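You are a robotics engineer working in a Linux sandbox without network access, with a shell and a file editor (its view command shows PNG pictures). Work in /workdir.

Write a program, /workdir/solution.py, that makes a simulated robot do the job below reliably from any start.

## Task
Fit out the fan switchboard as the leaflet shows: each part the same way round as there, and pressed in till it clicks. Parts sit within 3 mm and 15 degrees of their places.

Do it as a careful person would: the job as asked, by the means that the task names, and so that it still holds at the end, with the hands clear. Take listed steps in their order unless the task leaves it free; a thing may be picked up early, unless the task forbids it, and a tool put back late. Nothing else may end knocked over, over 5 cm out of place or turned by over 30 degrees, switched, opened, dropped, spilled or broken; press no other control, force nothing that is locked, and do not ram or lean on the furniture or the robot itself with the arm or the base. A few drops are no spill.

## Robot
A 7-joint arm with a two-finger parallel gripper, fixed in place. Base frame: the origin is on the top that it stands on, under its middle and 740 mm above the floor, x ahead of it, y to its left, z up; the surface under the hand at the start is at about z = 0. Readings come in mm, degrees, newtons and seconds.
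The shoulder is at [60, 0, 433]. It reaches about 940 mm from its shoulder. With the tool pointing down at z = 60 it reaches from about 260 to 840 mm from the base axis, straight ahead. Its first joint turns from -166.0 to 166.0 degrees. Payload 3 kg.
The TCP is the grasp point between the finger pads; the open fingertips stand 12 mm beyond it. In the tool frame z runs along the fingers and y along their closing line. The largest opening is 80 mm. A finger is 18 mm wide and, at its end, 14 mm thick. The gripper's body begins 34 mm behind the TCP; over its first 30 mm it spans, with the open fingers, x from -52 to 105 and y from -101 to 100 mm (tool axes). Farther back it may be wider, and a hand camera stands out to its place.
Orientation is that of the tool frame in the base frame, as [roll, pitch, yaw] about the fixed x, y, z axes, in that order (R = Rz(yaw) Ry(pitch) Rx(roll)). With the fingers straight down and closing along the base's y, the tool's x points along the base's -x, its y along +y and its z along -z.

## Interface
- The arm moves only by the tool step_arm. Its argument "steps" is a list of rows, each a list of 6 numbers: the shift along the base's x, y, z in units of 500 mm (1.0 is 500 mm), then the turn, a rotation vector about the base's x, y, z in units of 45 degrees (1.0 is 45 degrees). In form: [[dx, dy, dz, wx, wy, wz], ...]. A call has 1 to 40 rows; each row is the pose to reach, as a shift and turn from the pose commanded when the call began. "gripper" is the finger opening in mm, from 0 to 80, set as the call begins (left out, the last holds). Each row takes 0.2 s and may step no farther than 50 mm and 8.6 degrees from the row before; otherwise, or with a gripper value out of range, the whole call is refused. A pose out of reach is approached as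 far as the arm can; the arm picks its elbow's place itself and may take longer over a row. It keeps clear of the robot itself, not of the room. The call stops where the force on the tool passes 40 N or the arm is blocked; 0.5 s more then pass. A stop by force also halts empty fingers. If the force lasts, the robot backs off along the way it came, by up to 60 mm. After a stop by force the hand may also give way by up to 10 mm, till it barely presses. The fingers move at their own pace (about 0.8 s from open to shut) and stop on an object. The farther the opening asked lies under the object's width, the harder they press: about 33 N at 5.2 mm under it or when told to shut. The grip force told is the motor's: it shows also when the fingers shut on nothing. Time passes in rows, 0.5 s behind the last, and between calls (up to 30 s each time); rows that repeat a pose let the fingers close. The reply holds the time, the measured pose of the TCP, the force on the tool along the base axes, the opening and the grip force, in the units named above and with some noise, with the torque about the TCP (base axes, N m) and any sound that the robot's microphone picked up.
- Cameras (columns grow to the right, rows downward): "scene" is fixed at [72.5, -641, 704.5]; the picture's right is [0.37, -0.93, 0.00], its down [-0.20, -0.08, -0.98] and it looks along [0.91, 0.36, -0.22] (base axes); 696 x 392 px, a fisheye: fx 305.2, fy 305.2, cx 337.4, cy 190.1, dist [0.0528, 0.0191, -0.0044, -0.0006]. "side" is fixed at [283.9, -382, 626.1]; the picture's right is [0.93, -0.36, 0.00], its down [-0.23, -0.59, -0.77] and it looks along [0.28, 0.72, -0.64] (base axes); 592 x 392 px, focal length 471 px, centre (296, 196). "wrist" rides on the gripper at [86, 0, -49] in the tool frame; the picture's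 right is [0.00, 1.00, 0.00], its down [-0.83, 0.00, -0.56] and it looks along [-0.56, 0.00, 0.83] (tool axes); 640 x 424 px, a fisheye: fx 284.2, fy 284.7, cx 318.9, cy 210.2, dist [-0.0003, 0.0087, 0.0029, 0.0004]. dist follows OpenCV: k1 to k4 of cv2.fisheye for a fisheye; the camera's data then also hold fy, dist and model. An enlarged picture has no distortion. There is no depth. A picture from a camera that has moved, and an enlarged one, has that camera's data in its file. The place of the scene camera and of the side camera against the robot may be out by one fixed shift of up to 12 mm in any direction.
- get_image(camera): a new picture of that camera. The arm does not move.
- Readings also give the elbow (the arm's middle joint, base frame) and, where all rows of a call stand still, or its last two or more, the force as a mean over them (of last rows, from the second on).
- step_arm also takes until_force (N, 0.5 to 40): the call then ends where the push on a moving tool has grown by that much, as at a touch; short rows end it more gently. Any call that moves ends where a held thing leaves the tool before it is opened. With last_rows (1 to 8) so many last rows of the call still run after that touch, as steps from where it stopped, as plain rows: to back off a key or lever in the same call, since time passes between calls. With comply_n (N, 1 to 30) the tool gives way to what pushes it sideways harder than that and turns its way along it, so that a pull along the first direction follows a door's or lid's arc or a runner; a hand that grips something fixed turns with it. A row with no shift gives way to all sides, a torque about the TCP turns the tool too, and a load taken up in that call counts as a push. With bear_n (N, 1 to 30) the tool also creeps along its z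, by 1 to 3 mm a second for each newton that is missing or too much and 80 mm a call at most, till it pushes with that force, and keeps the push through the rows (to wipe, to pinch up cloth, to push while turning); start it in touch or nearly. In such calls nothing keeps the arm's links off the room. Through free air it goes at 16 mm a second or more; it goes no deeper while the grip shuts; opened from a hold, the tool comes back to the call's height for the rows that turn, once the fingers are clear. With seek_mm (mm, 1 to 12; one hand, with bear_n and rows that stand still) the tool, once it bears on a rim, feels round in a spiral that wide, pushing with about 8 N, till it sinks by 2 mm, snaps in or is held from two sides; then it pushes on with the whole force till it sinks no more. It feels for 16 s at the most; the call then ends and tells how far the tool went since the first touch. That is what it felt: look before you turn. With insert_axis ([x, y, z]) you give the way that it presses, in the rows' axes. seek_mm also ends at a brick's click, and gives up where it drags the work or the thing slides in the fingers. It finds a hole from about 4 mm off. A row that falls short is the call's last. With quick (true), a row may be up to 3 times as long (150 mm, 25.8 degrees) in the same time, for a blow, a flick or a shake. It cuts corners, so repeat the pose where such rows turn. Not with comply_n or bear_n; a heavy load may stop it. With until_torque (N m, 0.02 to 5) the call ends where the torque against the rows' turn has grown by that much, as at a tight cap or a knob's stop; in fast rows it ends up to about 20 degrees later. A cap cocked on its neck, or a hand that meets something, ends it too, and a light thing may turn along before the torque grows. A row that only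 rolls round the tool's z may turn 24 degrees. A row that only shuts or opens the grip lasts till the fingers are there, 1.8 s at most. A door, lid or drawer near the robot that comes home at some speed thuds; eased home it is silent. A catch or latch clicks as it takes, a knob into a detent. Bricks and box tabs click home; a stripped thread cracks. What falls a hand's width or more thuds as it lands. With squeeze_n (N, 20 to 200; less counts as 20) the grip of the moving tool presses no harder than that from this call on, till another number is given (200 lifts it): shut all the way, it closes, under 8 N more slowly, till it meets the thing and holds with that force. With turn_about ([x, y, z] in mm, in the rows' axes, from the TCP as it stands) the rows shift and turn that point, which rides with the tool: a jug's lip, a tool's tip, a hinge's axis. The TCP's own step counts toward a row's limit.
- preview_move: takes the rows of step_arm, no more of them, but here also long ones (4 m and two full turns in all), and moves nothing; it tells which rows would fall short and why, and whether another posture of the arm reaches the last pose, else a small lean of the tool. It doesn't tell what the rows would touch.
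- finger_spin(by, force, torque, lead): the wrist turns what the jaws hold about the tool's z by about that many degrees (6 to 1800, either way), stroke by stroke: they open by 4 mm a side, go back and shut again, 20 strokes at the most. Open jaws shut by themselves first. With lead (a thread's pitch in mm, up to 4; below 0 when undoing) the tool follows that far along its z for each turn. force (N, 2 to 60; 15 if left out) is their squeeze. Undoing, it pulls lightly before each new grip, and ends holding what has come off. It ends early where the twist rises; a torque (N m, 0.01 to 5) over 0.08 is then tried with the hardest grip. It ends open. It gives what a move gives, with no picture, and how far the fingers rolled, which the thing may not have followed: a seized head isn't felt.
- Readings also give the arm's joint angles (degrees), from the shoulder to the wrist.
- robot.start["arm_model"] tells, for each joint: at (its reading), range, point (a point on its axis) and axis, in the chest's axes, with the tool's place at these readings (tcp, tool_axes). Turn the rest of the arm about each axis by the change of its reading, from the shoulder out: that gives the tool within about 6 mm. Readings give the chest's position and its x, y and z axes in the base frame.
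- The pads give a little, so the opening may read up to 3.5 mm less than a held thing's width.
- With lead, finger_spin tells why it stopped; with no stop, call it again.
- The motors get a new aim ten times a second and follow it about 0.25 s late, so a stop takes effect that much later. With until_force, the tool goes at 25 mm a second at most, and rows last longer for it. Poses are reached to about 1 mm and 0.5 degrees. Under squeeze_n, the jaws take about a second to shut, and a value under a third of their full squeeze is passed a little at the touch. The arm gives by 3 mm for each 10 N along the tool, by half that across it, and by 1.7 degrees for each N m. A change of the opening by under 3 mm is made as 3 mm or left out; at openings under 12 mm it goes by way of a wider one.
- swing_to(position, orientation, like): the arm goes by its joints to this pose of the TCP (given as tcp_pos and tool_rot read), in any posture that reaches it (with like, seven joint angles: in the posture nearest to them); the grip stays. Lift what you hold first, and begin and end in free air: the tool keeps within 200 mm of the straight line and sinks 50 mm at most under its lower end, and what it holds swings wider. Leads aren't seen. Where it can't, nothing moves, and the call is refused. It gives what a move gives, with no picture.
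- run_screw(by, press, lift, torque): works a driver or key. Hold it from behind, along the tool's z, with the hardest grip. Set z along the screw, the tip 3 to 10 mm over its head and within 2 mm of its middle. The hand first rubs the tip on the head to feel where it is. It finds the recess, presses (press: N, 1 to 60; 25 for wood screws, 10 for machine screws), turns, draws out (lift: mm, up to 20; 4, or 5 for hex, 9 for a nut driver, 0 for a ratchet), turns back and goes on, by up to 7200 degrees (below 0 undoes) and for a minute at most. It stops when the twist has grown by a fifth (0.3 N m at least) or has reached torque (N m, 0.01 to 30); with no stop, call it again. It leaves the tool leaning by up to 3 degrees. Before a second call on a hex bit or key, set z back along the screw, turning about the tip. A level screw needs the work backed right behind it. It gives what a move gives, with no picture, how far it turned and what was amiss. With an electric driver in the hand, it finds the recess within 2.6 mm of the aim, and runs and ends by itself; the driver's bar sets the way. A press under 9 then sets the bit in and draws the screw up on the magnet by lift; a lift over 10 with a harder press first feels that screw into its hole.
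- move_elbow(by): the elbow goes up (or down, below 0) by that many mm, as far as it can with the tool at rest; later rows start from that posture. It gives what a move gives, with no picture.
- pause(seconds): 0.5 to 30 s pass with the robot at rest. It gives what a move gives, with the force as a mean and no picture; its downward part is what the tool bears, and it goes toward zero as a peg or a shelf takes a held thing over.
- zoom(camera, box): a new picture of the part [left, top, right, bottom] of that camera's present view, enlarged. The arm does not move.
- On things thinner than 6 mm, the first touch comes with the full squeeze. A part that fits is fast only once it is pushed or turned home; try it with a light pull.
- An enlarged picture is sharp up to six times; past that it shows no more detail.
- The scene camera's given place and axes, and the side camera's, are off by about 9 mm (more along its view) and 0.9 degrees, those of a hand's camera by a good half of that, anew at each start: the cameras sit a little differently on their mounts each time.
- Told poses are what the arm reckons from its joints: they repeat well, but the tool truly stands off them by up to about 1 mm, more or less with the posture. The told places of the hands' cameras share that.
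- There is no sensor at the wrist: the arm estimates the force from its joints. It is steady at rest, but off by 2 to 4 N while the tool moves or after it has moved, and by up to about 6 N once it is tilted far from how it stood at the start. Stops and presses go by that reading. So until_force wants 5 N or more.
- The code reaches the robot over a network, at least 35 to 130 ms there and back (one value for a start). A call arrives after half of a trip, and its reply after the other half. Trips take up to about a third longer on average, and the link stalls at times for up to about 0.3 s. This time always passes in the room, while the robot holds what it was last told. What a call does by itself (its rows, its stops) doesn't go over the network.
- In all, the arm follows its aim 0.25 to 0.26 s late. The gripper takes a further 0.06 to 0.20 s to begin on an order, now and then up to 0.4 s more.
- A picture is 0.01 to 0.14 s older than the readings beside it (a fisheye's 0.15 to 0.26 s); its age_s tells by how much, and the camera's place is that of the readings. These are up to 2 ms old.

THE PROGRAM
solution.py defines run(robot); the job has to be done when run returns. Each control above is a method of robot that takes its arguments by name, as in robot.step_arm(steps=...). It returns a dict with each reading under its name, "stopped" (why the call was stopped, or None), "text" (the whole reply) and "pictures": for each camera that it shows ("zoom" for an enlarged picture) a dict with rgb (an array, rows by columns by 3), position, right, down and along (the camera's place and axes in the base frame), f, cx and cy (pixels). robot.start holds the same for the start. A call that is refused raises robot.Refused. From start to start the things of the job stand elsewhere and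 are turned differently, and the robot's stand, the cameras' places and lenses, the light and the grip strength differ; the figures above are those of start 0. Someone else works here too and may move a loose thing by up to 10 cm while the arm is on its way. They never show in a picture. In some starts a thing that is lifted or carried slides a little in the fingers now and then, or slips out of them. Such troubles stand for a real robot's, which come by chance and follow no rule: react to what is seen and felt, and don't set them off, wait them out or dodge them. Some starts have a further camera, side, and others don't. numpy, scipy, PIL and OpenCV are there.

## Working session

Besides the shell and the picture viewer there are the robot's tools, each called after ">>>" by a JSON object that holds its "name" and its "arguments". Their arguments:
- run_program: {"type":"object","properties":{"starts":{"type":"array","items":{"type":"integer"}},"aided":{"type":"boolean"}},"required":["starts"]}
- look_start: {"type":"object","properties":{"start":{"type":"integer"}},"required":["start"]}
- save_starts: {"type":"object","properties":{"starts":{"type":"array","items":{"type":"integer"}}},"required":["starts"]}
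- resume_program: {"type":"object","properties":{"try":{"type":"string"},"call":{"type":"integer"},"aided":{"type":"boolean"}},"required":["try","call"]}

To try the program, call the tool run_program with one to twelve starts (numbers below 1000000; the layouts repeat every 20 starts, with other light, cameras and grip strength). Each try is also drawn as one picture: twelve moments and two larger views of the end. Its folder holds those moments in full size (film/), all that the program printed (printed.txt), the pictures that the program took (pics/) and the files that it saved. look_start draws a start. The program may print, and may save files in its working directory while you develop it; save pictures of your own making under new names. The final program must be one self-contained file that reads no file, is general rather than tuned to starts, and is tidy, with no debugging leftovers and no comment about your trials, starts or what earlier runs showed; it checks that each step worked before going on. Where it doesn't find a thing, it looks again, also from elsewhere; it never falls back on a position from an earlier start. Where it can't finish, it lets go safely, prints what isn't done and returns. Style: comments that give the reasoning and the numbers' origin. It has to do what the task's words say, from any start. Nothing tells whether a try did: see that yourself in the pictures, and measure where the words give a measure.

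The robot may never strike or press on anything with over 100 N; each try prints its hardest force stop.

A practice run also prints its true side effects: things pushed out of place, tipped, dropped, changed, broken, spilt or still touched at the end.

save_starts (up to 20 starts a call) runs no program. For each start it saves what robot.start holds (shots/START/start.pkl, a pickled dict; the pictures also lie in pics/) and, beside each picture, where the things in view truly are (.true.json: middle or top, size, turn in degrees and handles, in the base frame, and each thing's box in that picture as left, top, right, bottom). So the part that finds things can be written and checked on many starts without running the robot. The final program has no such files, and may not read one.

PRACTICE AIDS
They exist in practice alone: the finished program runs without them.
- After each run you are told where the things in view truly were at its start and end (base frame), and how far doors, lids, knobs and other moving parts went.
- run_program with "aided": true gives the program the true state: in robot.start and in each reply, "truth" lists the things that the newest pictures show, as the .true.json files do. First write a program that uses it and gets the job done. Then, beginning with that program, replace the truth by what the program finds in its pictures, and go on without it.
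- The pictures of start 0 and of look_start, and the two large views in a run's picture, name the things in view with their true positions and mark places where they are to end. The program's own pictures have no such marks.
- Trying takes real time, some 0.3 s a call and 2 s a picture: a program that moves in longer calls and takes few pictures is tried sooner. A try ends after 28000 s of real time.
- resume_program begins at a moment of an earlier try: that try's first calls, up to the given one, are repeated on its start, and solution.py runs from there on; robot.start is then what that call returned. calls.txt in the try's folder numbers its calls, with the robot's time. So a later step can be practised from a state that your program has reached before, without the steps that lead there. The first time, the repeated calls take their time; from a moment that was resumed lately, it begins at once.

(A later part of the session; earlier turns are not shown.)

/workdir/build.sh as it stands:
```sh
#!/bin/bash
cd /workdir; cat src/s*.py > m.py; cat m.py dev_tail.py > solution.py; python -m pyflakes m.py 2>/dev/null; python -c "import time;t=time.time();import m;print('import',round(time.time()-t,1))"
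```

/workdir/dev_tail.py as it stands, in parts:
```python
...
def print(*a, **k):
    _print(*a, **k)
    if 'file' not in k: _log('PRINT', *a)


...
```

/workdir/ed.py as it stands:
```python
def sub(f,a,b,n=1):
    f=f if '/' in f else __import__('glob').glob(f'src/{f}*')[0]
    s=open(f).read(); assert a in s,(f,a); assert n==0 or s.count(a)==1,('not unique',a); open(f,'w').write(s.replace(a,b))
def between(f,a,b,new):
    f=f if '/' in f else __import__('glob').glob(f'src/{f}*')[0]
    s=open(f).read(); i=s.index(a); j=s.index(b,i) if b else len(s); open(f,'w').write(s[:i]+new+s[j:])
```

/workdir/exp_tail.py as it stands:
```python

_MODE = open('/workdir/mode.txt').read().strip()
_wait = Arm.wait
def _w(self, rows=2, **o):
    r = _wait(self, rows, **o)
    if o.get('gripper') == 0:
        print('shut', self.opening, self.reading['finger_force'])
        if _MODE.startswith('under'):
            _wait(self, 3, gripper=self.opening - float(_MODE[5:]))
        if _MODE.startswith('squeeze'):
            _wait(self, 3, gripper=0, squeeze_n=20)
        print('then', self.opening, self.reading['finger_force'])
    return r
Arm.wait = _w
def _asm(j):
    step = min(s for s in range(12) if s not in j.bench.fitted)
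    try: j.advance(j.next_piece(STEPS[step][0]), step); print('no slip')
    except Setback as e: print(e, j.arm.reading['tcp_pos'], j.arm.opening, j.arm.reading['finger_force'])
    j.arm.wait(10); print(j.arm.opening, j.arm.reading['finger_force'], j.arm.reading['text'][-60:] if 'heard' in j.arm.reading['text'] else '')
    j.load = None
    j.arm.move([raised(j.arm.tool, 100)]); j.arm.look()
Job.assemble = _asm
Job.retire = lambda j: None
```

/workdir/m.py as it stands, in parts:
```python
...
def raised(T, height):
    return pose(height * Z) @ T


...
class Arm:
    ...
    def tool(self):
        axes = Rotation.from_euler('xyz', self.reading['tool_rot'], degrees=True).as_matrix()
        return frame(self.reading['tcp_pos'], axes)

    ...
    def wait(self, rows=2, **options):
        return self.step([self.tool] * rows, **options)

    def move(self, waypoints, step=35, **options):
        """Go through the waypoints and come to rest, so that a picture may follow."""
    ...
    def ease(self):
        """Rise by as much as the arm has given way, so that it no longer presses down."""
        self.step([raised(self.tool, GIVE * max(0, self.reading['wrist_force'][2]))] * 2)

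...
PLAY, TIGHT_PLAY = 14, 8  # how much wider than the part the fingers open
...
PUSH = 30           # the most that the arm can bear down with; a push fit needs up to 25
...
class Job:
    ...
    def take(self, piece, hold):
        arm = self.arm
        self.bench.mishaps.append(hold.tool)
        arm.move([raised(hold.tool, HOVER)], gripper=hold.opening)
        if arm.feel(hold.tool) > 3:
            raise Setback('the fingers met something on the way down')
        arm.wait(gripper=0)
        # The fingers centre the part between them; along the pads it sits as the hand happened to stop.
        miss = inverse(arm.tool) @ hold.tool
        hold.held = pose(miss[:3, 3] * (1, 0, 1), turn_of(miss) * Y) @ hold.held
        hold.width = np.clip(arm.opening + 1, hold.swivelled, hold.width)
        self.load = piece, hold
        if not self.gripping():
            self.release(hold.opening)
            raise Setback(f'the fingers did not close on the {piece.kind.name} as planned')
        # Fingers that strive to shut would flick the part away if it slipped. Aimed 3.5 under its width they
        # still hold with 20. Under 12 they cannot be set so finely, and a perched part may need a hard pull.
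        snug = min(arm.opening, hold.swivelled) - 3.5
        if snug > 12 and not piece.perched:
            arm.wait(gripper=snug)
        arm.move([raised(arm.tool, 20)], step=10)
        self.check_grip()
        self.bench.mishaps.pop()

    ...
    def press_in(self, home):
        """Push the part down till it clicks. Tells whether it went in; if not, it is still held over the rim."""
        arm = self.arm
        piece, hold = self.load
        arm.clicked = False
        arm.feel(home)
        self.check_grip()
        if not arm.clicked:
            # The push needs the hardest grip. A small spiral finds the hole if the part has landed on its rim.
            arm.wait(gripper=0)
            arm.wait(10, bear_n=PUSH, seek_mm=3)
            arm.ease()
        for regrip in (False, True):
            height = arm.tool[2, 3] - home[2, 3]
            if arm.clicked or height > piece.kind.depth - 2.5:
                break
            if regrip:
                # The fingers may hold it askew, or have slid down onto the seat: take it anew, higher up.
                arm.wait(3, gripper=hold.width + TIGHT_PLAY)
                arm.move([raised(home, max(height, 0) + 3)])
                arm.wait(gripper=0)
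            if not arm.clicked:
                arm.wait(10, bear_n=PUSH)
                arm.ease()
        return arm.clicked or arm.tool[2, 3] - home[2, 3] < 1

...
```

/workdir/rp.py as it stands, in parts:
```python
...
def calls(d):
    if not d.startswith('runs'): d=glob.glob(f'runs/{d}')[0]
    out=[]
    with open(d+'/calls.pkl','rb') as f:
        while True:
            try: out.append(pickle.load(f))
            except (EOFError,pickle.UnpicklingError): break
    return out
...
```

```bash
cd /workdir; python - <<'E'
from ed import *
sub('s7','''        for regrip in (False, True):
            height = arm.tool[2, 3] - home[2, 3]
            if arm.clicked or height > piece.kind.depth - 2.5:
                break
            if regrip:
                # The fingers may hold it askew, or have slid down onto the seat: take it anew, higher up.
                arm.wait(3, gripper=hold.width + TIGHT_PLAY)
                arm.move([raised(home, max(height, 0) + 3)])
                arm.wait(gripper=0)
            if not arm.clicked:
                arm.wait(10, bear_n=PUSH)
                arm.ease()
''','''        for last_try in (False, True):
            height = arm.tool[2, 3] - home[2, 3]
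            # The fingertips clear the seat by 2.5. If they have slid down onto it, the part may still stand proud.
            slid = height < -1.5
            if (arm.clicked and not slid) or height > piece.kind.depth - 2.5:
                break
            if slid or last_try:
                # Take it anew, higher up; that also frees a part that the fingers held askew.
                arm.wait(3, gripper=hold.width + TIGHT_PLAY)
                arm.move([raised(home, max(height, 0) + 3)])
                arm.wait(gripper=0)
            arm.wait(10, bear_n=PUSH)
            arm.ease()
''')
sub('s7',"strive to shut would flick","strive to shut could flick")
E
./build.sh; awk 'length>120' m.py; rm -f exp_tail.py mode.txt resume.txt; cat > e45.py <<'E'
from rp import *
F=[]
for d in sorted(glob.glob('runs/037*')):
    C=[c for c in calls(d) if not isinstance(c[2],str) and 'finger_force' in c[2]]
    f=[b[2]['finger_force'] for a,b in zip(C,C[1:]) if a[1].get('gripper')==0 and 6<b[1].get('gripper',99)<a[2]['width']]
    F.append((min(f),max(f)))
print(F)
E
python e45.py; cp -r src src_038
```

```text
import 0.7
[(21.3, 22.7), (20.1, 21.6), (19.5, 21.6), (16.3, 28.6), (18.8, 20.3), (17.4, 19.3), (17.6, 19.3), (25.5, 26.4)]
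```

>>> {"name": "run_program", "arguments": {"starts": [3001,3022,3043,3064,3086,3107,3129,3155,3177,3198,3219,3230]}}

```text
start 3001: the program ran to its end; ended at 1460 s after 834 calls; force stops 0; side effects: none; picture: runs/038_start3001/film.png
truly, at the start (base frame, mm): white switch module middle [294.0, 187.0, 11.0], turned 58.0 degrees; white switch module middle [458.0, 388.0, 11.0], turned -138.0 degrees; white switch module middle [726.0, 267.0, 11.0], turned -163.0 degrees; white switch module middle [569.0, 394.0, 11.0], turned -27.0 degrees; red indicator module middle [657.0, 469.0, 11.0], turned 45.0 degrees; ivory fuse holder middle [680.0, 336.0, 11.0], turned 11.0 degrees; cream fan regulator middle [651.0, 120.0, 20.0], turned -32.0 degrees; grey dimmer module middle [462.0, -64.0, 11.0], turned -34.0 degrees; white socket module middle [414.0, 315.0, 15.0], turned -37.0 degrees; green fuse carrier middle [827.0, 342.0, 8.0], turned 75.0 degrees; blue regulator knob middle [367.0, 251.0, 8.0], turned 15.0 degrees; black dimmer knob middle [560.0, 8.0, 8.0], turned -22.0 degrees; fan switchboard middle [518.0, 189.0, 23.0], turned -135.0 degrees
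truly, at the end (base frame, mm): white switch module middle [574.0, 195.0, 42.0], turned -134.0 degrees; white switch module middle [595.0, 216.0, 42.0], turned -134.0 degrees; white switch module middle [532.0, 153.0, 42.0], turned -135.0 degrees; white switch module middle [553.0, 174.0, 42.0], turned -135.0 degrees; red indicator module middle [511.0, 131.0, 41.0], turned 45.0 degrees; ivory fuse holder middle [489.0, 110.0, 39.0], turned 45.0 degrees; cream fan regulator middle [536.0, 259.0, 44.0], turned -135.0 degrees; grey dimmer module middle [491.0, 214.0, 44.0], turned 45.0 degrees; white socket module middle [447.0, 170.0, 39.0], turned -135.0 degrees; green fuse carrier middle [489.0, 110.0, 57.0], turned 46.0 degrees; blue regulator knob middle [536.0, 259.0, 63.0], turned -136.0 degrees; black dimmer knob middle [491.0, 214.0, 63.0], turned 23.0 degrees; fan switchboard middle [517.0, 189.0, 23.0], turned -135.0 degrees; leaflet middle [711.0, -41.0, 133.0], turned -135.0 degrees
Step 1: the arm stopped in row 18: the held thing left the tool.
Step 7: the arm stopped in row 12: the held thing left the tool.
Step 9: the arm stopped in row 9: the held thing left the tool.
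All parts are fitted.
calls 834 cpu 87

start 3022: the program ran to its end; ended at 1370 s after 810 calls; force stops 0; side effects: none; picture: runs/038_start3022/film.png
truly, at the start (base frame, mm): white switch module middle [723.0, 189.0, 11.0], turned -72.0 degrees; white switch module middle [802.0, 325.0, 11.0], turned -152.0 degrees; white switch module middle [510.0, 350.0, 11.0], turned 82.0 degrees; white switch module middle [398.0, 321.0, 11.0], turned -132.0 degrees; red indicator module middle [361.0, 241.0, 11.0], turned 121.0 degrees; ivory fuse holder middle [629.0, 339.0, 11.0], turned -68.0 degrees; cream fan regulator middle [286.0, 120.0, 20.0], turned -92.0 degrees; grey dimmer module middle [285.0, -79.0, 11.0], turned 64.0 degrees; white socket module middle [313.0, 30.0, 15.0], turned 144.0 degrees; green fuse carrier middle [455.0, 429.0, 8.0], turned 107.0 degrees; blue regulator knob middle [212.0, 75.0, 8.0], turned 36.0 degrees; black dimmer knob middle [421.0, -25.0, 8.0], turned 16.0 degrees
truly, at the end (base frame, mm): white switch module middle [519.0, 139.0, 42.0], turned -135.0 degrees; white switch module middle [498.0, 118.0, 42.0], turned -135.0 degrees; white switch module middle [540.0, 161.0, 42.0], turned -135.0 degrees; white switch module middle [561.0, 182.0, 42.0], turned -134.0 degrees; red indicator module middle [477.0, 97.0, 41.0], turned -135.0 degrees; ivory fuse holder middle [455.0, 76.0, 39.0], turned 44.0 degrees; cream fan regulator middle [502.0, 224.0, 44.0], turned -135.0 degrees; grey dimmer module middle [457.0, 179.0, 44.0], turned -134.0 degrees; white socket module middle [413.0, 135.0, 39.0], turned -135.0 degrees; green fuse carrier middle [456.0, 75.0, 57.0], turned 45.0 degrees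; blue regulator knob middle [502.0, 224.0, 63.0], turned -137.0 degrees; black dimmer knob middle [457.0, 179.0, 63.0], turned 92.0 degrees; fan switchboard middle [483.0, 154.0, 23.0], turned -135.0 degrees; leaflet middle [592.0, -75.0, 133.0], turned -130.0 degrees
Step 2: the arm stopped in row 17: the held thing left the tool.
Step 2: the arm stopped in row 12: the held thing left the tool.
Step 5: the red indicator is not in the fingers as planned.
All parts are fitted.
calls 810 cpu 87

start 3043: the program ran to its end; ended at 2467 s after 1519 calls; force stops 0; side effects: none; picture: runs/038_start3043/film.png
truly, at the start (base frame, mm): white switch module middle [363.0, 641.0, 11.0], turned 94.0 degrees; white switch module middle [50.0, 580.0, 11.0], turned -164.0 degrees; white switch module middle [375.0, 695.0, 11.0], turned -87.0 degrees; white switch module middle [238.0, 728.0, 11.0], turned 144.0 degrees; red indicator module middle [487.0, 710.0, 11.0], turned 26.0 degrees; ivory fuse holder middle [271.0, 611.0, 11.0], turned 31.0 degrees; cream fan regulator middle [410.0, 310.0, 20.0], turned -18.0 degrees; grey dimmer module middle [137.0, 391.0, 11.0], turned -24.0 degrees; white socket module middle [327.0, 269.0, 15.0], turned -120.0 degrees; green fuse carrier middle [158.0, 794.0, 8.0], turned 34.0 degrees; blue regulator knob middle [153.0, 256.0, 8.0], turned 77.0 degrees; black dimmer knob middle [176.0, 90.0, 8.0], turned -70.0 degrees; fan switchboard middle [283.0, 450.0, 23.0], turned -90.0 degrees; leaflet middle [567.0, 396.0, 133.0], turned -94.0 degrees
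truly, at the end (base frame, mm): white switch module middle [320.0, 494.0, 42.0], turned -90.0 degrees; white switch module middle [320.0, 524.0, 42.0], turned -90.0 degrees; white switch module middle [320.0, 434.0, 42.0], turned -90.0 degrees; white switch module middle [320.0, 464.0, 42.0], turned -90.0 degrees; red indicator module middle [487.0, 710.0, 11.0], turned 26.0 degrees; ivory fuse holder middle [320.0, 374.0, 39.0], turned 90.0 degrees; cream fan regulator middle [248.0, 512.0, 44.0], turned -90.0 degrees; grey dimmer module middle [248.0, 449.0, 44.0], turned -90.0 degrees; white socket module middle [248.0, 386.0, 39.0], turned -90.0 degrees; green fuse carrier middle [320.0, 374.0, 57.0], turned 91.0 degrees; blue regulator knob middle [248.0, 512.0, 63.0], turned -90.0 degrees; black dimmer knob middle [129.0, 70.0, 8.0], turned -70.0 degrees; leaflet middle [567.0, 396.0, 133.0], turned -94.0 degrees; red scrap tray middle [253.0, -15.0, 12.0], turned -90.0 degrees
Step 5: the red indicator cannot be got at.
Step 5: the red indicator cannot be got at.
Step 5: the red indicator cannot be got at.
Step 5: the red indicator cannot be got at.
Step 5: the red indicator cannot be got at.
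Step 5: the red indicator cannot be got at.
Step 5: the red indicator cannot be got at.
Step 5: the red indicator cannot be got at.
Step 11: the black dimmer knob is not where it was.
Step 11: no black dimmer knob is to be seen.
Step 5: the red indicator cannot be got at.
Step 5: the red indicator cannot be got at.
Step 5: the red indicator cannot be got at.
Step 5: the red indicator cannot be got at.
Step 5: the red indicator cannot be got at.
Step 5: the red indicator cannot be got at.
Step 5: the red indicator cannot be got at.
Step 5: the red indicator cannot be got at.
Step 11: the black dimmer knob is not where it was.
Step 11: no black dimmer knob is to be seen.
Not fitted: red indicator, black dimmer knob.
calls 1519 cpu 227

start 3064: the program ran to its end; ended at 1314 s after 811 calls; force stops 0; side effects: none; picture: runs/038_start3064/film.png
truly, at the start (base frame, mm): white switch module middle [451.0, -72.0, 11.0], turned 46.0 degrees; white switch module middle [27.0, -199.0, 11.0], turned -127.0 degrees; white switch module middle [425.0, -367.0, 11.0], turned 168.0 degrees; white switch module middle [276.0, -91.0, 11.0], turned 99.0 degrees; red indicator module middle [381.0, -179.0, 11.0], turned -145.0 degrees; ivory fuse holder middle [295.0, -10.0, 11.0], turned -108.0 degrees; cream fan regulator middle [138.0, -665.0, 20.0], turned 69.0 degrees; grey dimmer module middle [456.0, -667.0, 11.0], turned 102.0 degrees; white socket module middle [370.0, -525.0, 15.0], turned 119.0 degrees; green fuse carrier middle [95.0, -383.0, 8.0], turned 29.0 degrees; blue regulator knob middle [252.0, -652.0, 8.0], turned -8.0 degrees; black dimmer knob middle [202.0, -553.0, 8.0], turned 68.0 degrees
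truly, at the end (base frame, mm): white switch module middle [318.0, -334.0, 42.0], turned -90.0 degrees; white switch module middle [318.0, -274.0, 42.0], turned -90.0 degrees; white switch module middle [318.0, -364.0, 42.0], turned -90.0 degrees; white switch module middle [318.0, -304.0, 42.0], turned -90.0 degrees; red indicator module middle [318.0, -394.0, 41.0], turned -90.0 degrees; ivory fuse holder middle [318.0, -424.0, 39.0], turned 90.0 degrees; cream fan regulator middle [246.0, -286.0, 44.0], turned -90.0 degrees; grey dimmer module middle [246.0, -349.0, 44.0], turned -90.0 degrees; white socket module middle [246.0, -412.0, 39.0], turned -90.0 degrees; green fuse carrier middle [318.0, -424.0, 57.0], turned 90.0 degrees; blue regulator knob middle [246.0, -286.0, 63.0], turned -89.0 degrees; black dimmer knob middle [246.0, -349.0, 63.0], turned -23.0 degrees; fan switchboard middle [282.0, -349.0, 23.0], turned -90.0 degrees; leaflet middle [570.0, -340.0, 133.0], turned -91.0 degrees
Step 4: the arm stopped in row 9: the held thing left the tool.
Step 5: the arm stopped in row 9: the held thing left the tool.
Step 9: the arm stopped in row 8: the held thing left the tool.
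Step 9: the arm stopped in row 5: the held thing left the tool.
All parts are fitted.
calls 811 cpu 102

start 3086: the program ran to its end; ended at 1299 s after 747 calls; force stops 0; side effects: none; picture: runs/038_start3086/film.png
truly, at the start (base frame, mm): white switch module middle [700.0, 118.0, 11.0], turned 106.0 degrees; white switch module middle [469.0, 279.0, 11.0], turned 63.0 degrees; white switch module middle [501.0, 357.0, 11.0], turned -44.0 degrees; white switch module middle [674.0, 253.0, 11.0], turned 114.0 degrees; red indicator module middle [538.0, 423.0, 11.0], turned 0.0 degrees; ivory fuse holder middle [605.0, 340.0, 11.0], turned -138.0 degrees; cream fan regulator middle [299.0, 178.0, 20.0], turned -72.0 degrees; grey dimmer module middle [517.0, -69.0, 11.0], turned 133.0 degrees; white socket module middle [586.0, 11.0, 15.0], turned 48.0 degrees; green fuse carrier middle [750.0, 181.0, 8.0], turned 103.0 degrees; blue regulator knob middle [345.0, 51.0, 8.0], turned 158.0 degrees; black dimmer knob middle [346.0, -10.0, 8.0], turned -135.0 degrees
truly, at the end (base frame, mm): white switch module middle [554.0, 104.0, 42.0], turned -134.0 degrees; white switch module middle [596.0, 147.0, 42.0], turned -135.0 degrees; white switch module middle [575.0, 125.0, 42.0], turned -135.0 degrees; white switch module middle [533.0, 82.0, 42.0], turned -134.0 degrees; red indicator module middle [512.0, 61.0, 41.0], turned -134.0 degrees; ivory fuse holder middle [491.0, 40.0, 39.0], turned -135.0 degrees; cream fan regulator middle [537.0, 189.0, 44.0], turned -134.0 degrees; grey dimmer module middle [493.0, 144.0, 44.0], turned 45.0 degrees; white socket module middle [448.0, 99.0, 39.0], turned -135.0 degrees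; green fuse carrier middle [491.0, 40.0, 57.0], turned 46.0 degrees; blue regulator knob middle [537.0, 189.0, 63.0], turned -135.0 degrees; black dimmer knob middle [493.0, 144.0, 63.0], turned 151.0 degrees; fan switchboard middle [518.0, 118.0, 23.0], turned -135.0 degrees; leaflet middle [692.0, -113.0, 133.0], turned -132.0 degrees
Step 2: the arm stopped in row 11: the held thing left the tool.
Step 3: the arm stopped in row 8: the held thing left the tool.
Step 7: the arm stopped in row 4: the held thing left the tool.
All parts are fitted.
calls 747 cpu 80

start 3107: the program ran to its end; ended at 1203 s after 711 calls; force stops 0; side effects: none; picture: runs/038_start3107/film.png
truly, at the start (base frame, mm): white switch module middle [717.0, 198.0, 11.0], turned -178.0 degrees; white switch module middle [353.0, 388.0, 11.0], turned -166.0 degrees; white switch module middle [822.0, 365.0, 11.0], turned -78.0 degrees; white switch module middle [516.0, 382.0, 11.0], turned 43.0 degrees; red indicator module middle [338.0, 266.0, 11.0], turned -104.0 degrees; ivory fuse holder middle [688.0, 357.0, 11.0], turned 78.0 degrees; cream fan regulator middle [505.0, -9.0, 20.0], turned 107.0 degrees; grey dimmer module middle [293.0, -19.0, 11.0], turned 141.0 degrees; white socket module middle [412.0, 43.0, 15.0], turned 125.0 degrees; green fuse carrier middle [492.0, 455.0, 8.0], turned 151.0 degrees; blue regulator knob middle [284.0, 145.0, 8.0], turned 87.0 degrees; black dimmer knob middle [211.0, 189.0, 8.0], turned 94.0 degrees; fan switchboard middle [518.0, 189.0, 23.0], turned -135.0 degrees; leaflet middle [736.0, -17.0, 133.0], turned -136.0 degrees
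truly, at the end (base frame, mm): white switch module middle [555.0, 173.0, 42.0], turned -135.0 degrees; white switch module middle [597.0, 216.0, 42.0], turned -135.0 degrees; white switch module middle [533.0, 152.0, 42.0], turned -134.0 degrees; white switch module middle [576.0, 194.0, 42.0], turned -135.0 degrees; red indicator module middle [512.0, 131.0, 41.0], turned -135.0 degrees; ivory fuse holder middle [491.0, 110.0, 39.0], turned -135.0 degrees; cream fan regulator middle [538.0, 258.0, 44.0], turned -135.0 degrees; grey dimmer module middle [493.0, 213.0, 44.0], turned 46.0 degrees; white socket module middle [449.0, 169.0, 39.0], turned -135.0 degrees; green fuse carrier middle [491.0, 110.0, 57.0], turned -135.0 degrees; blue regulator knob middle [538.0, 258.0, 63.0], turned -134.0 degrees; black dimmer knob middle [493.0, 213.0, 63.0], turned -43.0 degrees; fan switchboard middle [519.0, 188.0, 23.0], turned -135.0 degrees; leaflet middle [736.0, -17.0, 133.0], turned -136.0 degrees
Step 1: the white switch is not where it was.
All parts are fitted.
calls 711 cpu 75

start 3129: the program ran to its end; ended at 1376 s after 832 calls; force stops 0; side effects: none; picture: runs/038_start3129/film.png
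truly, at the start (base frame, mm): white switch module middle [741.0, 87.0, 11.0], turned 109.0 degrees; white switch module middle [707.0, 232.0, 11.0], turned 64.0 degrees; white switch module middle [703.0, 368.0, 11.0], turned 87.0 degrees; white switch module middle [445.0, 331.0, 11.0], turned 39.0 degrees; red indicator module middle [584.0, 330.0, 11.0], turned -145.0 degrees; ivory fuse holder middle [584.0, 512.0, 11.0], turned 65.0 degrees; cream fan regulator middle [311.0, 264.0, 20.0], turned 89.0 degrees; grey dimmer module middle [255.0, 95.0, 11.0], turned 43.0 degrees; white socket module middle [233.0, 182.0, 15.0], turned 110.0 degrees; green fuse carrier middle [624.0, 97.0, 8.0], turned 4.0 degrees; blue regulator knob middle [442.0, -97.0, 8.0], turned -177.0 degrees; black dimmer knob middle [234.0, -123.0, 8.0], turned -98.0 degrees
truly, at the end (base frame, mm): white switch module middle [505.0, 123.0, 42.0], turned -135.0 degrees; white switch module middle [484.0, 102.0, 42.0], turned -134.0 degrees; white switch module middle [462.0, 81.0, 42.0], turned -135.0 degrees; white switch module middle [526.0, 144.0, 42.0], turned -135.0 degrees; red indicator module middle [441.0, 60.0, 41.0], turned 45.0 degrees; ivory fuse holder middle [420.0, 38.0, 39.0], turned 45.0 degrees; cream fan regulator middle [467.0, 187.0, 44.0], turned -136.0 degrees; grey dimmer module middle [422.0, 142.0, 44.0], turned 45.0 degrees; white socket module middle [378.0, 98.0, 39.0], turned -135.0 degrees; green fuse carrier middle [420.0, 38.0, 57.0], turned -136.0 degrees; blue regulator knob middle [467.0, 187.0, 63.0], turned -135.0 degrees; black dimmer knob middle [422.0, 142.0, 63.0], turned -23.0 degrees; fan switchboard middle [448.0, 117.0, 23.0],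 turned -135.0 degrees; leaflet middle [606.0, -144.0, 133.0], turned -135.0 degrees
Step 1: the white switch is not where it was.
Step 4: the arm stopped in row 18: the held thing left the tool.
Step 6: the arm stopped in row 17: the held thing left the tool.
Step 7: the arm stopped in row 12: the held thing left the tool.
Step 7: the arm stopped in row 13: the held thing left the tool.
All parts are fitted.
calls 832 cpu 84

start 3155: the program ran to its end; ended at 1384 s after 831 calls; force stops 1, the hardest at 47 N; side effects: none; picture: runs/038_start3155/film.png
truly, at the start (base frame, mm): white switch module middle [304.0, 141.0, 11.0], turned 157.0 degrees; white switch module middle [462.0, 340.0, 11.0], turned -32.0 degrees; white switch module middle [640.0, 99.0, 11.0], turned 1.0 degrees; white switch module middle [424.0, 195.0, 11.0], turned 144.0 degrees; red indicator module middle [776.0, 105.0, 11.0], turned 172.0 degrees; ivory fuse holder middle [738.0, 279.0, 11.0], turned 129.0 degrees; cream fan regulator middle [342.0, -187.0, 20.0], turned 75.0 degrees; grey dimmer module middle [246.0, -160.0, 11.0], turned 148.0 degrees; white socket module middle [488.0, -110.0, 15.0], turned 167.0 degrees; green fuse carrier middle [578.0, 171.0, 8.0], turned 68.0 degrees; blue regulator knob middle [187.0, 109.0, 8.0], turned 139.0 degrees; black dimmer knob middle [195.0, -201.0, 8.0], turned -162.0 degrees; fan switchboard middle [448.0, 47.0, 23.0], turned -135.0 degrees; leaflet middle [659.0, -164.0, 133.0], turned -135.0 degrees
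truly, at the end (base frame, mm): white switch module middle [526.0, 75.0, 42.0], turned -135.0 degrees; white switch module middle [505.0, 54.0, 42.0], turned -134.0 degrees; white switch module middle [483.0, 33.0, 42.0], turned -135.0 degrees; white switch module middle [463.0, 11.0, 42.0], turned -135.0 degrees; red indicator module middle [442.0, -10.0, 41.0], turned -135.0 degrees; ivory fuse holder middle [421.0, -32.0, 39.0], turned 46.0 degrees; cream fan regulator middle [466.0, 117.0, 44.0], turned -135.0 degrees; grey dimmer module middle [422.0, 72.0, 44.0], turned 46.0 degrees; white socket module middle [377.0, 27.0, 39.0], turned -134.0 degrees; green fuse carrier middle [421.0, -32.0, 57.0], turned 46.0 degrees; blue regulator knob middle [466.0, 117.0, 63.0], turned -135.0 degrees; black dimmer knob middle [422.0, 72.0, 63.0], turned -56.0 degrees; fan switchboard middle [447.0, 47.0, 23.0], turned -134.0 degrees; leaflet middle [659.0, -164.0, 133.0], turned -135.0 degrees
Step 1: the arm stopped in row 5: the held thing left the tool.
Step 1: the white switch is not where it was.
Step 2: the arm stopped in row 18: the held thing left the tool.
Step 2: the arm stopped in row 16: the held thing left the tool.
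Step 5: the arm stopped in row 17: the held thing left the tool.
All parts are fitted.
calls 831 cpu 95

start 3177: the program ran to its end; ended at 1304 s after 813 calls; force stops 0; side effects: none; picture: runs/038_start3177/film.png
truly, at the start (base frame, mm): white switch module middle [59.0, 533.0, 11.0], turned -124.0 degrees; white switch module middle [242.0, 697.0, 11.0], turned 137.0 degrees; white switch module middle [151.0, 627.0, 11.0], turned -82.0 degrees; white switch module middle [321.0, 668.0, 11.0], turned 114.0 degrees; red indicator module middle [328.0, 761.0, 11.0], turned 152.0 degrees; ivory fuse holder middle [85.0, 742.0, 11.0], turned -146.0 degrees; cream fan regulator middle [219.0, 240.0, 20.0], turned -93.0 degrees; grey dimmer module middle [296.0, 178.0, 11.0], turned 168.0 degrees; white socket module middle [55.0, 306.0, 15.0], turned -28.0 degrees; green fuse carrier middle [246.0, 775.0, 8.0], turned 93.0 degrees; blue regulator knob middle [440.0, 125.0, 8.0], turned 129.0 degrees; black dimmer knob middle [44.0, 382.0, 8.0], turned 61.0 degrees; fan switchboard middle [233.0, 450.0, 23.0], turned -90.0 degrees
truly, at the end (base frame, mm): white switch module middle [269.0, 524.0, 42.0], turned -90.0 degrees; white switch module middle [269.0, 434.0, 42.0], turned -89.0 degrees; white switch module middle [269.0, 494.0, 42.0], turned -90.0 degrees; white switch module middle [269.0, 464.0, 42.0], turned -90.0 degrees; red indicator module middle [269.0, 404.0, 41.0], turned -89.0 degrees; ivory fuse holder middle [269.0, 374.0, 39.0], turned -90.0 degrees; cream fan regulator middle [197.0, 512.0, 44.0], turned -90.0 degrees; grey dimmer module middle [197.0, 449.0, 44.0], turned 90.0 degrees; white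 socket module middle [197.0, 386.0, 39.0], turned -90.0 degrees; green fuse carrier middle [269.0, 374.0, 57.0], turned -89.0 degrees; blue regulator knob middle [197.0, 512.0, 63.0], turned -90.0 degrees; black dimmer knob middle [197.0, 449.0, 63.0], turned -89.0 degrees; fan switchboard middle [233.0, 449.0, 23.0], turned -90.0 degrees; leaflet middle [513.0, 425.0, 133.0], turned -85.0 degrees
Step 3: the arm stopped in row 10: the held thing left the tool.
Step 3: the part in view is the grey dimmer.
Step 4: the arm stopped in row 8: the held thing left the tool.
All parts are fitted.
calls 813 cpu 90

start 3198: the program ran to its end; ended at 1319 s after 776 calls; force stops 0; side effects: none; picture: runs/038_start3198/film.png
truly, at the start (base frame, mm): white switch module middle [429.0, -422.0, 11.0], turned -95.0 degrees; white switch module middle [412.0, -166.0, 11.0], turned 74.0 degrees; white switch module middle [577.0, -115.0, 11.0], turned 29.0 degrees; white switch module middle [659.0, -271.0, 11.0], turned -148.0 degrees; red indicator module middle [621.0, -480.0, 11.0], turned 179.0 degrees; ivory fuse holder middle [531.0, -366.0, 11.0], turned -97.0 degrees; cream fan regulator middle [175.0, -258.0, 20.0], turned -6.0 degrees; grey dimmer module middle [26.0, -216.0, 11.0], turned 48.0 degrees; white socket module middle [65.0, -464.0, 15.0], turned -127.0 degrees; green fuse carrier middle [547.0, -185.0, 8.0], turned -146.0 degrees; blue regulator knob middle [113.0, -330.0, 8.0], turned 132.0 degrees; black dimmer knob middle [221.0, -97.0, 8.0], turned -148.0 degrees; fan switchboard middle [350.0, -283.0, 23.0], turned 180.0 degrees
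truly, at the end (base frame, mm): white switch module middle [364.0, -320.0, 42.0], turned -180.0 degrees; white switch module middle [424.0, -320.0, 42.0], turned -180.0 degrees; white switch module middle [394.0, -320.0, 42.0], turned -180.0 degrees; white switch module middle [334.0, -320.0, 42.0], turned -180.0 degrees; red indicator module middle [304.0, -320.0, 42.0], turned -180.0 degrees; ivory fuse holder middle [274.0, -320.0, 39.0], turned 0.0 degrees; cream fan regulator middle [412.0, -248.0, 44.0], turned -180.0 degrees; grey dimmer module middle [349.0, -248.0, 44.0], turned -179.0 degrees; white socket module middle [286.0, -248.0, 39.0], turned -180.0 degrees; green fuse carrier middle [274.0, -320.0, 57.0], turned 0.0 degrees; blue regulator knob middle [412.0, -248.0, 63.0], turned 179.0 degrees; black dimmer knob middle [349.0, -248.0, 63.0], turned -87.0 degrees; fan switchboard middle [349.0, -284.0, 23.0], turned -180.0 degrees; leaflet middle [337.0, -577.0, 133.0], turned -179.0 degrees
Step 2: the arm stopped in row 13: the held thing left the tool.
Step 3: the white switch is not in the fingers as planned.
Step 9: the arm stopped in row 9: the held thing left the tool.
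All parts are fitted.
calls 776 cpu 83

start 3219: the program ran to its end; ended at 1052 s after 633 calls; force stops 0; side effects: none; picture: runs/038_start3219/film.png
truly, at the start (base frame, mm): white switch module middle [673.0, 314.0, 11.0], turned 55.0 degrees; white switch module middle [639.0, 93.0, 11.0], turned 134.0 degrees; white switch module middle [532.0, 362.0, 11.0], turned -43.0 degrees; white switch module middle [689.0, 222.0, 11.0], turned -32.0 degrees; red indicator module middle [638.0, 399.0, 11.0], turned 89.0 degrees; ivory fuse holder middle [775.0, 275.0, 11.0], turned 105.0 degrees; cream fan regulator middle [336.0, -74.0, 20.0], turned -38.0 degrees; grey dimmer module middle [270.0, 135.0, 11.0], turned 87.0 degrees; white socket module middle [439.0, -81.0, 15.0], turned -125.0 degrees; green fuse carrier middle [726.0, 406.0, 8.0], turned -173.0 degrees; blue regulator knob middle [566.0, 33.0, 8.0], turned -40.0 degrees; black dimmer knob middle [491.0, -48.0, 8.0], turned 49.0 degrees; leaflet middle [638.0, -113.0, 133.0], turned -135.0 degrees; fan switchboard middle [448.0, 118.0, 23.0], turned -135.0 degrees
truly, at the end (base frame, mm): white switch module middle [462.0, 81.0, 42.0], turned -135.0 degrees; white switch module middle [526.0, 145.0, 42.0], turned -135.0 degrees; white switch module middle [505.0, 123.0, 42.0], turned -134.0 degrees; white switch module middle [483.0, 102.0, 42.0], turned -136.0 degrees; red indicator module middle [441.0, 60.0, 41.0], turned 45.0 degrees; ivory fuse holder middle [419.0, 39.0, 39.0], turned -135.0 degrees; cream fan regulator middle [467.0, 187.0, 44.0], turned -135.0 degrees; grey dimmer module middle [422.0, 143.0, 44.0], turned 46.0 degrees; white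 socket module middle [377.0, 98.0, 39.0], turned -135.0 degrees; green fuse carrier middle [420.0, 39.0, 57.0], turned -135.0 degrees; blue regulator knob middle [467.0, 187.0, 63.0], turned -137.0 degrees; black dimmer knob middle [422.0, 143.0, 63.0], turned 94.0 degrees; fan switchboard middle [447.0, 117.0, 23.0], turned -135.0 degrees; leaflet middle [638.0, -113.0, 133.0], turned -135.0 degrees
All parts are fitted.
calls 633 cpu 65

start 3230: the program ran to its end; ended at 1537 s after 922 calls; force stops 0; side effects: none; picture: runs/038_start3230/film.png
truly, at the start (base frame, mm): white switch module middle [577.0, 179.0, 11.0], turned 21.0 degrees; white switch module middle [318.0, 87.0, 11.0], turned 106.0 degrees; white switch module middle [597.0, 384.0, 11.0], turned 103.0 degrees; white switch module middle [786.0, 317.0, 11.0], turned 170.0 degrees; red indicator module middle [408.0, 241.0, 11.0], turned 79.0 degrees; ivory fuse holder middle [342.0, 281.0, 11.0], turned 154.0 degrees; cream fan regulator middle [255.0, 133.0, 20.0], turned -123.0 degrees; grey dimmer module middle [310.0, -96.0, 11.0], turned -146.0 degrees; white socket module middle [549.0, -61.0, 15.0], turned -62.0 degrees; green fuse carrier middle [634.0, 81.0, 8.0], turned 159.0 degrees; blue regulator knob middle [261.0, -281.0, 8.0], turned 34.0 degrees; black dimmer knob middle [342.0, -179.0, 8.0], turned -3.0 degrees; leaflet middle [650.0, -168.0, 133.0], turned -135.0 degrees; fan switchboard middle [448.0, 47.0, 23.0], turned -135.0 degrees
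truly, at the end (base frame, mm): white switch module middle [505.0, 53.0, 42.0], turned -134.0 degrees; white switch module middle [526.0, 75.0, 42.0], turned -135.0 degrees; white switch module middle [484.0, 32.0, 42.0], turned -134.0 degrees; white switch module middle [462.0, 11.0, 42.0], turned -135.0 degrees; red indicator module middle [442.0, -11.0, 41.0], turned 45.0 degrees; ivory fuse holder middle [420.0, -32.0, 39.0], turned 45.0 degrees; cream fan regulator middle [466.0, 117.0, 44.0], turned -135.0 degrees; grey dimmer module middle [422.0, 72.0, 44.0], turned 46.0 degrees; white socket module middle [378.0, 27.0, 39.0], turned -135.0 degrees; green fuse carrier middle [420.0, -32.0, 57.0], turned 46.0 degrees; blue regulator knob middle [466.0, 117.0, 63.0], turned -135.0 degrees; black dimmer knob middle [422.0, 72.0, 63.0], turned -108.0 degrees; fan switchboard middle [447.0, 47.0, 23.0], turned -135.0 degrees; leaflet middle [654.0, -168.0, 133.0], turned -134.0 degrees
Step 7: the green fuse carrier is not in the fingers as planned.
Step 9: the arm stopped in row 5: the held thing left the tool.
Step 9: the fingers met something on the way down.
Step 9: the fingers met something on the way down.
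All parts are fitted.
calls 922 cpu 118
```

```bash
cd /workdir; ls runs | tail -30; wc -l src/*.py; cat lg.sh; ./lg.sh 038_start3043 | head -120
```

```text
033_start2108
033_start2130
033_start2151
033_start2172
033_start2193
033_start2214
033_start2236
034_start2087
035_start2087
036_start2087
037_start2022
037_start2065
037_start2087
037_start2108
037_start2172
037_start78
037_start82
037_start93
038_start3001
038_start3022
038_start3043
038_start3064
038_start3086
038_start3107
038_start3129
038_start3155
038_start3177
038_start3198
038_start3219
038_start3230
   175 src/s1_geometry.py
   135 src/s2_models.py
   462 src/s3_vision.py
   246 src/s4_arm.py
   340 src/s5_bench.py
   192 src/s6_plan.py
   452 src/s7_job.py
  2002 total
#!/bin/bash
# compact log
grep -v -e ' swing ' runs/$1*/log.txt -h | sed -e 's/; the commanded.*//; s/stopped in row \([0-9]*\): the force on the tool changed.*/touch r\1/; s/np.float64//; s/array//; s/the tool went since the first touch/went/; s/stopped in row 10: it sank.*/sank/; s/  */ /g' | cut -c1-${2:-200}
 scan 40 [114. 340.] + ['grey dimmer [142. 390. 11.] up0.1', 'blue regulator knob [154. 258. 8.] up1.0'] - []
 scan 44 [154. 120.] + ['black dimmer knob [174. 93. 8.] up1.0'] - []
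 scan 50 [404. 121.] + ['white socket [326. 270. 14.] up1.0'] - []
 scan 54 [414. 341.] + ['cream fan regulator [410. 311. 14.] up1.0'] - []
 scan 60 [413. 561.] + ['red indicator [491. 714. 11.] up0.1', 'white switch [363. 645. 11.] up0.1', 'white switch [375. 694. 11.] up0.1', 'ivory fuse holder [272. 611. 11.] up0.1'] - []
 scan 64 [412. 791.] + ['white switch [236. 730. 11.] up0.1'] - []
 scan 68 [142. 790.] + ['green fuse carrier [158. 796. 8.] up0.0'] - []
 scan 72 [113. 560.] + ['white switch [ 47. 580. 11.] up0.1'] - []
survey 72 [283.1 450.3 0. ] up1.00 y0 mount [ 2.2 -2.3 -0.8] [ 0.2 -0.7 -0.3] 12 parts leaflet [566.5 398.3 0. ] up1.00 y-4
== 72 t126 step 0 white switch [ 33.1 576.5 9. ] up0.12 y-74
 confirm 76 [ 0. -0.5 -0.1] [ 0.2 0.1 -0.1] [0.94, 0.84, 0.94]
 take 81 [ 90. 584. 16. 43. 12. 74.] w 45.0 reads 45.0 cost 1.4
 put 93 [ 90. 576. 74. 0. 38. -180.]
== 93 t164 step 0 white switch [ 60. 572. 0.] up1.00 y180
 confirm 99 [-0.3 -2.8 0. ] [ 0.2 0.2 -0.9] [0.92, 0.92, 0.71]
 take 104 [ 90. 572. 35. 0. 0. -179.] w 45.0 reads 44.5 cost 0.0
 seat [ 0.7 0.1 -0.4] [ 0.1 0. -0. ] [0.91]
 line_up 114 in hand [ 0.9 -1. 0.1] [ 0.2 -0.4 0.2] [0.96, 0.97] home [-1. -1.5 45.8] [-0.2 -0.6 0.4]
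 call 116 t 200.1 {'until_force': 8} [320.3, 525.2, 70.2] F [-0.8, 2.0, -3.6] w 44.5 touch r5
 call 119 t 213.4 {'bear_n': 30, 'seek_mm': 3} [319.9, 524.2, 58.4] F [-2.4, 1.2, 0.4] w 44.1 went: [-0.4, -1.4, -6.4]|heard: snap|sank
 press 120 True [ 1.1 -0.1 -0. ] [ 0.2 -1.2 -0. ] F [-2.3, 1.9, 0.0]
 seat [ 1.6 0.3 -0.1] [0.1 0.1 0. ] [0.94]
 verify 123 [0.1 0. 0.2] [ 0.1 -0. 0.2] [0.94, 0.93] clicked
== 123 t217 step 1 white switch [362.3 659.6 9.1] up0.11 y-176
 confirm 127 [0.1 1. 0.8] [-0. -0.7 0.1] [0.91, 0.72, 0.9]
 take 132 [ 64. 703. 15. 0. 0. -30.] w 45.1 reads 45.0 cost 0.0
 put 144 [ 88. 583. 60. -0. -0. -180.]
== 144 t255 step 1 white switch [ 75.5 557.2 9.1] up0.12 y-2
 confirm 148 [-0.5 0.4 0.2] [ 0.2 -0. 0.6] [0.88, 0.97, 0.87]
 take 153 [ 88. 584. 16. -0. 30. -180.] w 45.2 reads 45.0 cost 1.0
 put 163 [ 89. 511. 72. -26. 47. -29.]
== 163 t284 step 1 white switch [ 68. 508. 0.] up1.00 y-151
 confirm 171 [ 0.6 -0.7 -0.1] [0.1 0.4 0.2] [0.97, 0.97, 0.78]
 take 176 [ 89. 509. 34. 0. 0. -210.] w 45.0 reads 44.5 cost 0.1
 seat [ 1.6 0.2 -0.2] [ 0. 0. -0.1] [0.92]
 line_up 184 in hand [ 0.8 -1. 0.5] [ 0. -0.7 -0. ] [0.97, 0.98] home [ 1.3 -1.9 45.4] [ 0.2 -1. 0.2]
 call 186 t 324.6 {'until_force': 8} [320.4, 493.6, 63.3] F [-2.9, 0.2, -0.9] w 44.5 touch r6
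 call 189 t 334.9 {'bear_n': 30, 'seek_mm': 3} [319.9, 492.8, 57.8] F [-2.4, 1.8, 0.5] w 44.1 went: [-0.6, -0.8, -5.7]|heard: snap|sank
 press 190 True [ 0.5 0.3 -0.1] [ 0.3 -0.7 0.2] F [-2.0, 2.2, -0.6]
 seat [1.7 0.7 0.1] [0.1 0.1 0.1] [0.94]
 verify 193 [-0.2 -0. 0.1] [ 0.2 -0.3 -0.1] [0.94, 0.83] clicked
== 193 t339 step 2 white switch [224.1 738.9 9.1] up0.12 y-126
 confirm 199 [-0.4 0.6 0.5] [-0.2 -0.1 0.4] [0.8, 0.97, 0.87]
 take 204 [ 76. 746. 16. 28. -11. -68.] w 45.2 reads 45.0 cost 1.3
 put 212 [ 88. 511. 72. -26. 46. -30.]
== 212 t370 step 2 white switch [ 76. 508. 0.] up1.00 y-152
 confirm 218 [ 0.1 -0.4 -0.1] [0.1 0.4 0.4] [0.91, 0.91, 0.77]
 take 223 [ 88. 509. 34. 0. 0. -210.] w 45.0 reads 44.5 cost 0.2
 seat [ 1.9 0.8 -0.4] [ 0. 0. -0.] [0.92]
 line_up 232 in hand [ 0.8 -0.8 0.3] [ 0.2 -0.8 0.1] [0.98, 0.96] home [ 1.3 -1.9 46. ] [-0.2 -0.5 0.2]
 call 234 t 407.8 {'until_force': 8} [320.8, 463.3, 70.1] F [-1.7, 1.6, -0.8] w 44.5 touch r5
 call 237 t 420.6 {'bear_n': 30, 'seek_mm': 3} [318.8, 463.9, 58.0] F [-0.1, 0.6, 0.9] w 44.1 went: [-2.2, 0.4, -7.0]|heard: snap|sank
 press 238 True [-0.4 2.1 -0.1] [0.5 0.1 0.1] F [1.5, 1.6, -0.7]
 seat [ 1.4 -0.2 0.5] [ 0.1 0.1 -0. ] [0.88]
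 verify 241 [-0.2 0. -0.1] [-0. -0.4 0.1] [0.88, 0.9] clicked
== 241 t425 step 3 white switch [376.4 679.5 9.1] up0.12 y4
 confirm 245 [ 0. -1. -1.3] [-0.3 0.1 -0.3] [0.9, 0.94, 0.91]
 take 250 [ 66. 770. 15. 2. -4. -28.] w 45.1 reads 45.0 cost 0.0
 put 258 [ 88. 582. 61. -0. -5. -0.]
== 258 t451 step 3 white switch [ 75.7 557.4 9.1] up0.12 y-1
 confirm 266 [-0.2 -0.8 -0.3] [ 0.6 -0.1 0.5] [0.88, 0.98, 0.88]
 take 271 [ 88. 584. 16. -0. 30. -181.] w 45.2 reads 45.0 cost 1.0
 put 279 [ 89. 512. 72. -26. 46. -30.]
== 279 t486 step 3 white switch [ 68. 508. 0.] up1.00 y-151
 confirm 285 [ 0.5 -0.4 -0.4] [0.1 0.5 1. ] [0.95, 0.95, 0.77]
 take 290 [ 89. 509. 34. 0. 0. -211.] w 45.0 reads 44.5 cost 0.2
 seat [ 1.7 -0.6 -0.3] [ 0. 0. -0.2] [0.88]
 line_up 299 in hand [ 0.6 -0.8 0.5] [ 0.3 -1. 0.2] [0.94, 0.94] home [ 0.9 -0.6 46.3] [-0.5 -1.1 0.6]
 call 301 t 524.1 {'until_force': 8} [320.1, 434.2, 69.2] F [-1.6, 2.2, -4.1] w 44.5 touch r5
 call 304 t 536.8 {'bear_n': 30, 'seek_mm': 3} [318.9, 435.3, 58.1] F [0.3, 1.9, -0.5] w 44.1 went: [-1.2, 1.2, -6.8]|heard: snap|sank
 press 305 True [-1.3 0.5 -0. ] [ 0.1 0.1 -0.7] F [0.3, 2.2, -1.0]
 seat [ 0.4 -0.4 0.3] [0.1 0.1 0.4] [0.85]
 verify 308 [-0.2 0. -0.2] [ 0.1 -0.4 -0. ] [0.85, 0.89] clicked
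== 308 t541 step 4 red indicator [503.5 719.8 9. ] up0.12 y-63
 SETBACK 308 in advance the red indicator cannot be got at
PRINT Step 5: the red indicator cannot be got at.
 scan 315 [319. 435.] + [] - []
== 315 t549 step 4 red indicator [503.5 719.8 9. ] up0.12 y-63
 scan 319 [491. 714.] + ['red indicator [490. 712. 11.] up0.1'] - []
 SETBACK 319 in advance the red indicator cannot be got at
PRINT Step 5: the red indicator cannot be got at.
 scan 326 [460. 591.] + [] - []
== 326 t563 step 4 red indicator [502.7 718.8 9.1] up0.11 y-63
 confirm 342 [-0.2 2.1 0.6] [-0.4 -0. 0. ] [0.91, 1.0, 0.99]
 SETBACK 342 in advance the red indicator cannot be got at
PRINT Step 5: the red indicator cannot be got at.
 scan 359 [485. 709.] + [] - []
== 359 t599 step 4 red indicator [503.1 716.6 9.3] up0.11 y-63
 scan 363 [491. 710.] + ['red indicator [490. 712. 11.] up0.1'] - []
 SETBACK 363 in advance the red indicator cannot be got at
PRINT Step 5: the red indicator cannot be got at.
 scan 370 [428. 600.] + [] - []
== 370 t611 step 4 red indicator [502.7 718.7 9.1] up0.11 y-63
 confirm 386 [-0.1 1.5 0.7] [-0.5 -0. 0. ] [0.87, 0.99, 0.99]
 SETBACK 386 in advance the red indicator cannot be got at
PRINT Step 5: the red indicator cannot be got at.
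 scan 399 [485. 709.] + [] - []
== 399 t642 step 4 red indicator [502.8 717. 9.3] up0.12 y-63
 scan 403 [490. 711.] + ['red indicator [490. 713. 11.] up0.1'] - []
 SETBACK 403 in advance the red indicator cannot be got at
PRINT Step 5: the red indicator cannot be got at.
 scan 410 [459. 588.] + [] - []
== 410 t655 step 4 red indicator [503. 718.9 9.1] up0.11 y-63
 confirm 428 [-0.1 1.2 1.5] [-0.9 0.1 0.1] [0.91, 0.96, 0.96]
 SETBACK 428 in advance the red indicator cannot be got at
PRINT Step 5: the red indicator cannot be got at.
 scan 443 [485. 710.] + [] - []
== 443 t693 step 4 red indicator [502.2 717.2 9.3] up0.11 y-62
 scan 447 [490. 711.] + ['red indicator [490. 712. 11.] up0.1'] - []
 SETBACK 447 in advance the red indicator cannot be got at
PRINT Step 5: the red indicator cannot be got at.
== 450 t704 step 5 ivory fuse holder [284.5 618.4 9.1] up0.12 y-59
 confirm 454 [0. 0.4 0.8] [-0. 0. -0.2] [0.86, 0.99, 0.99]
 take 459 [ 71. 645. 15. 0. 0. -50.] w 32.1 reads 30.0 cost 2.2
 put 469 [ 88. 573. 60. 0. 0. 90.]
== 469 t736 step 5 ivory fuse holder [ 75.7 557.6 9.1] up0.12 y179
 confirm 481 [ 0.1 -1.1 -0.9] [-0.5 0.2 0.3] [0.99, 0.99, 0.99]
 take 486 [ 88. 583. 16. -0. 30. -181.] w 45.1 reads 45.0 cost 1.0
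 put 496 [ 89. 512. 72. -26. 47. -29.]
== 496 t788 step 5 ivory fuse holder [ 68. 508. 0.] up1.00 y29
```

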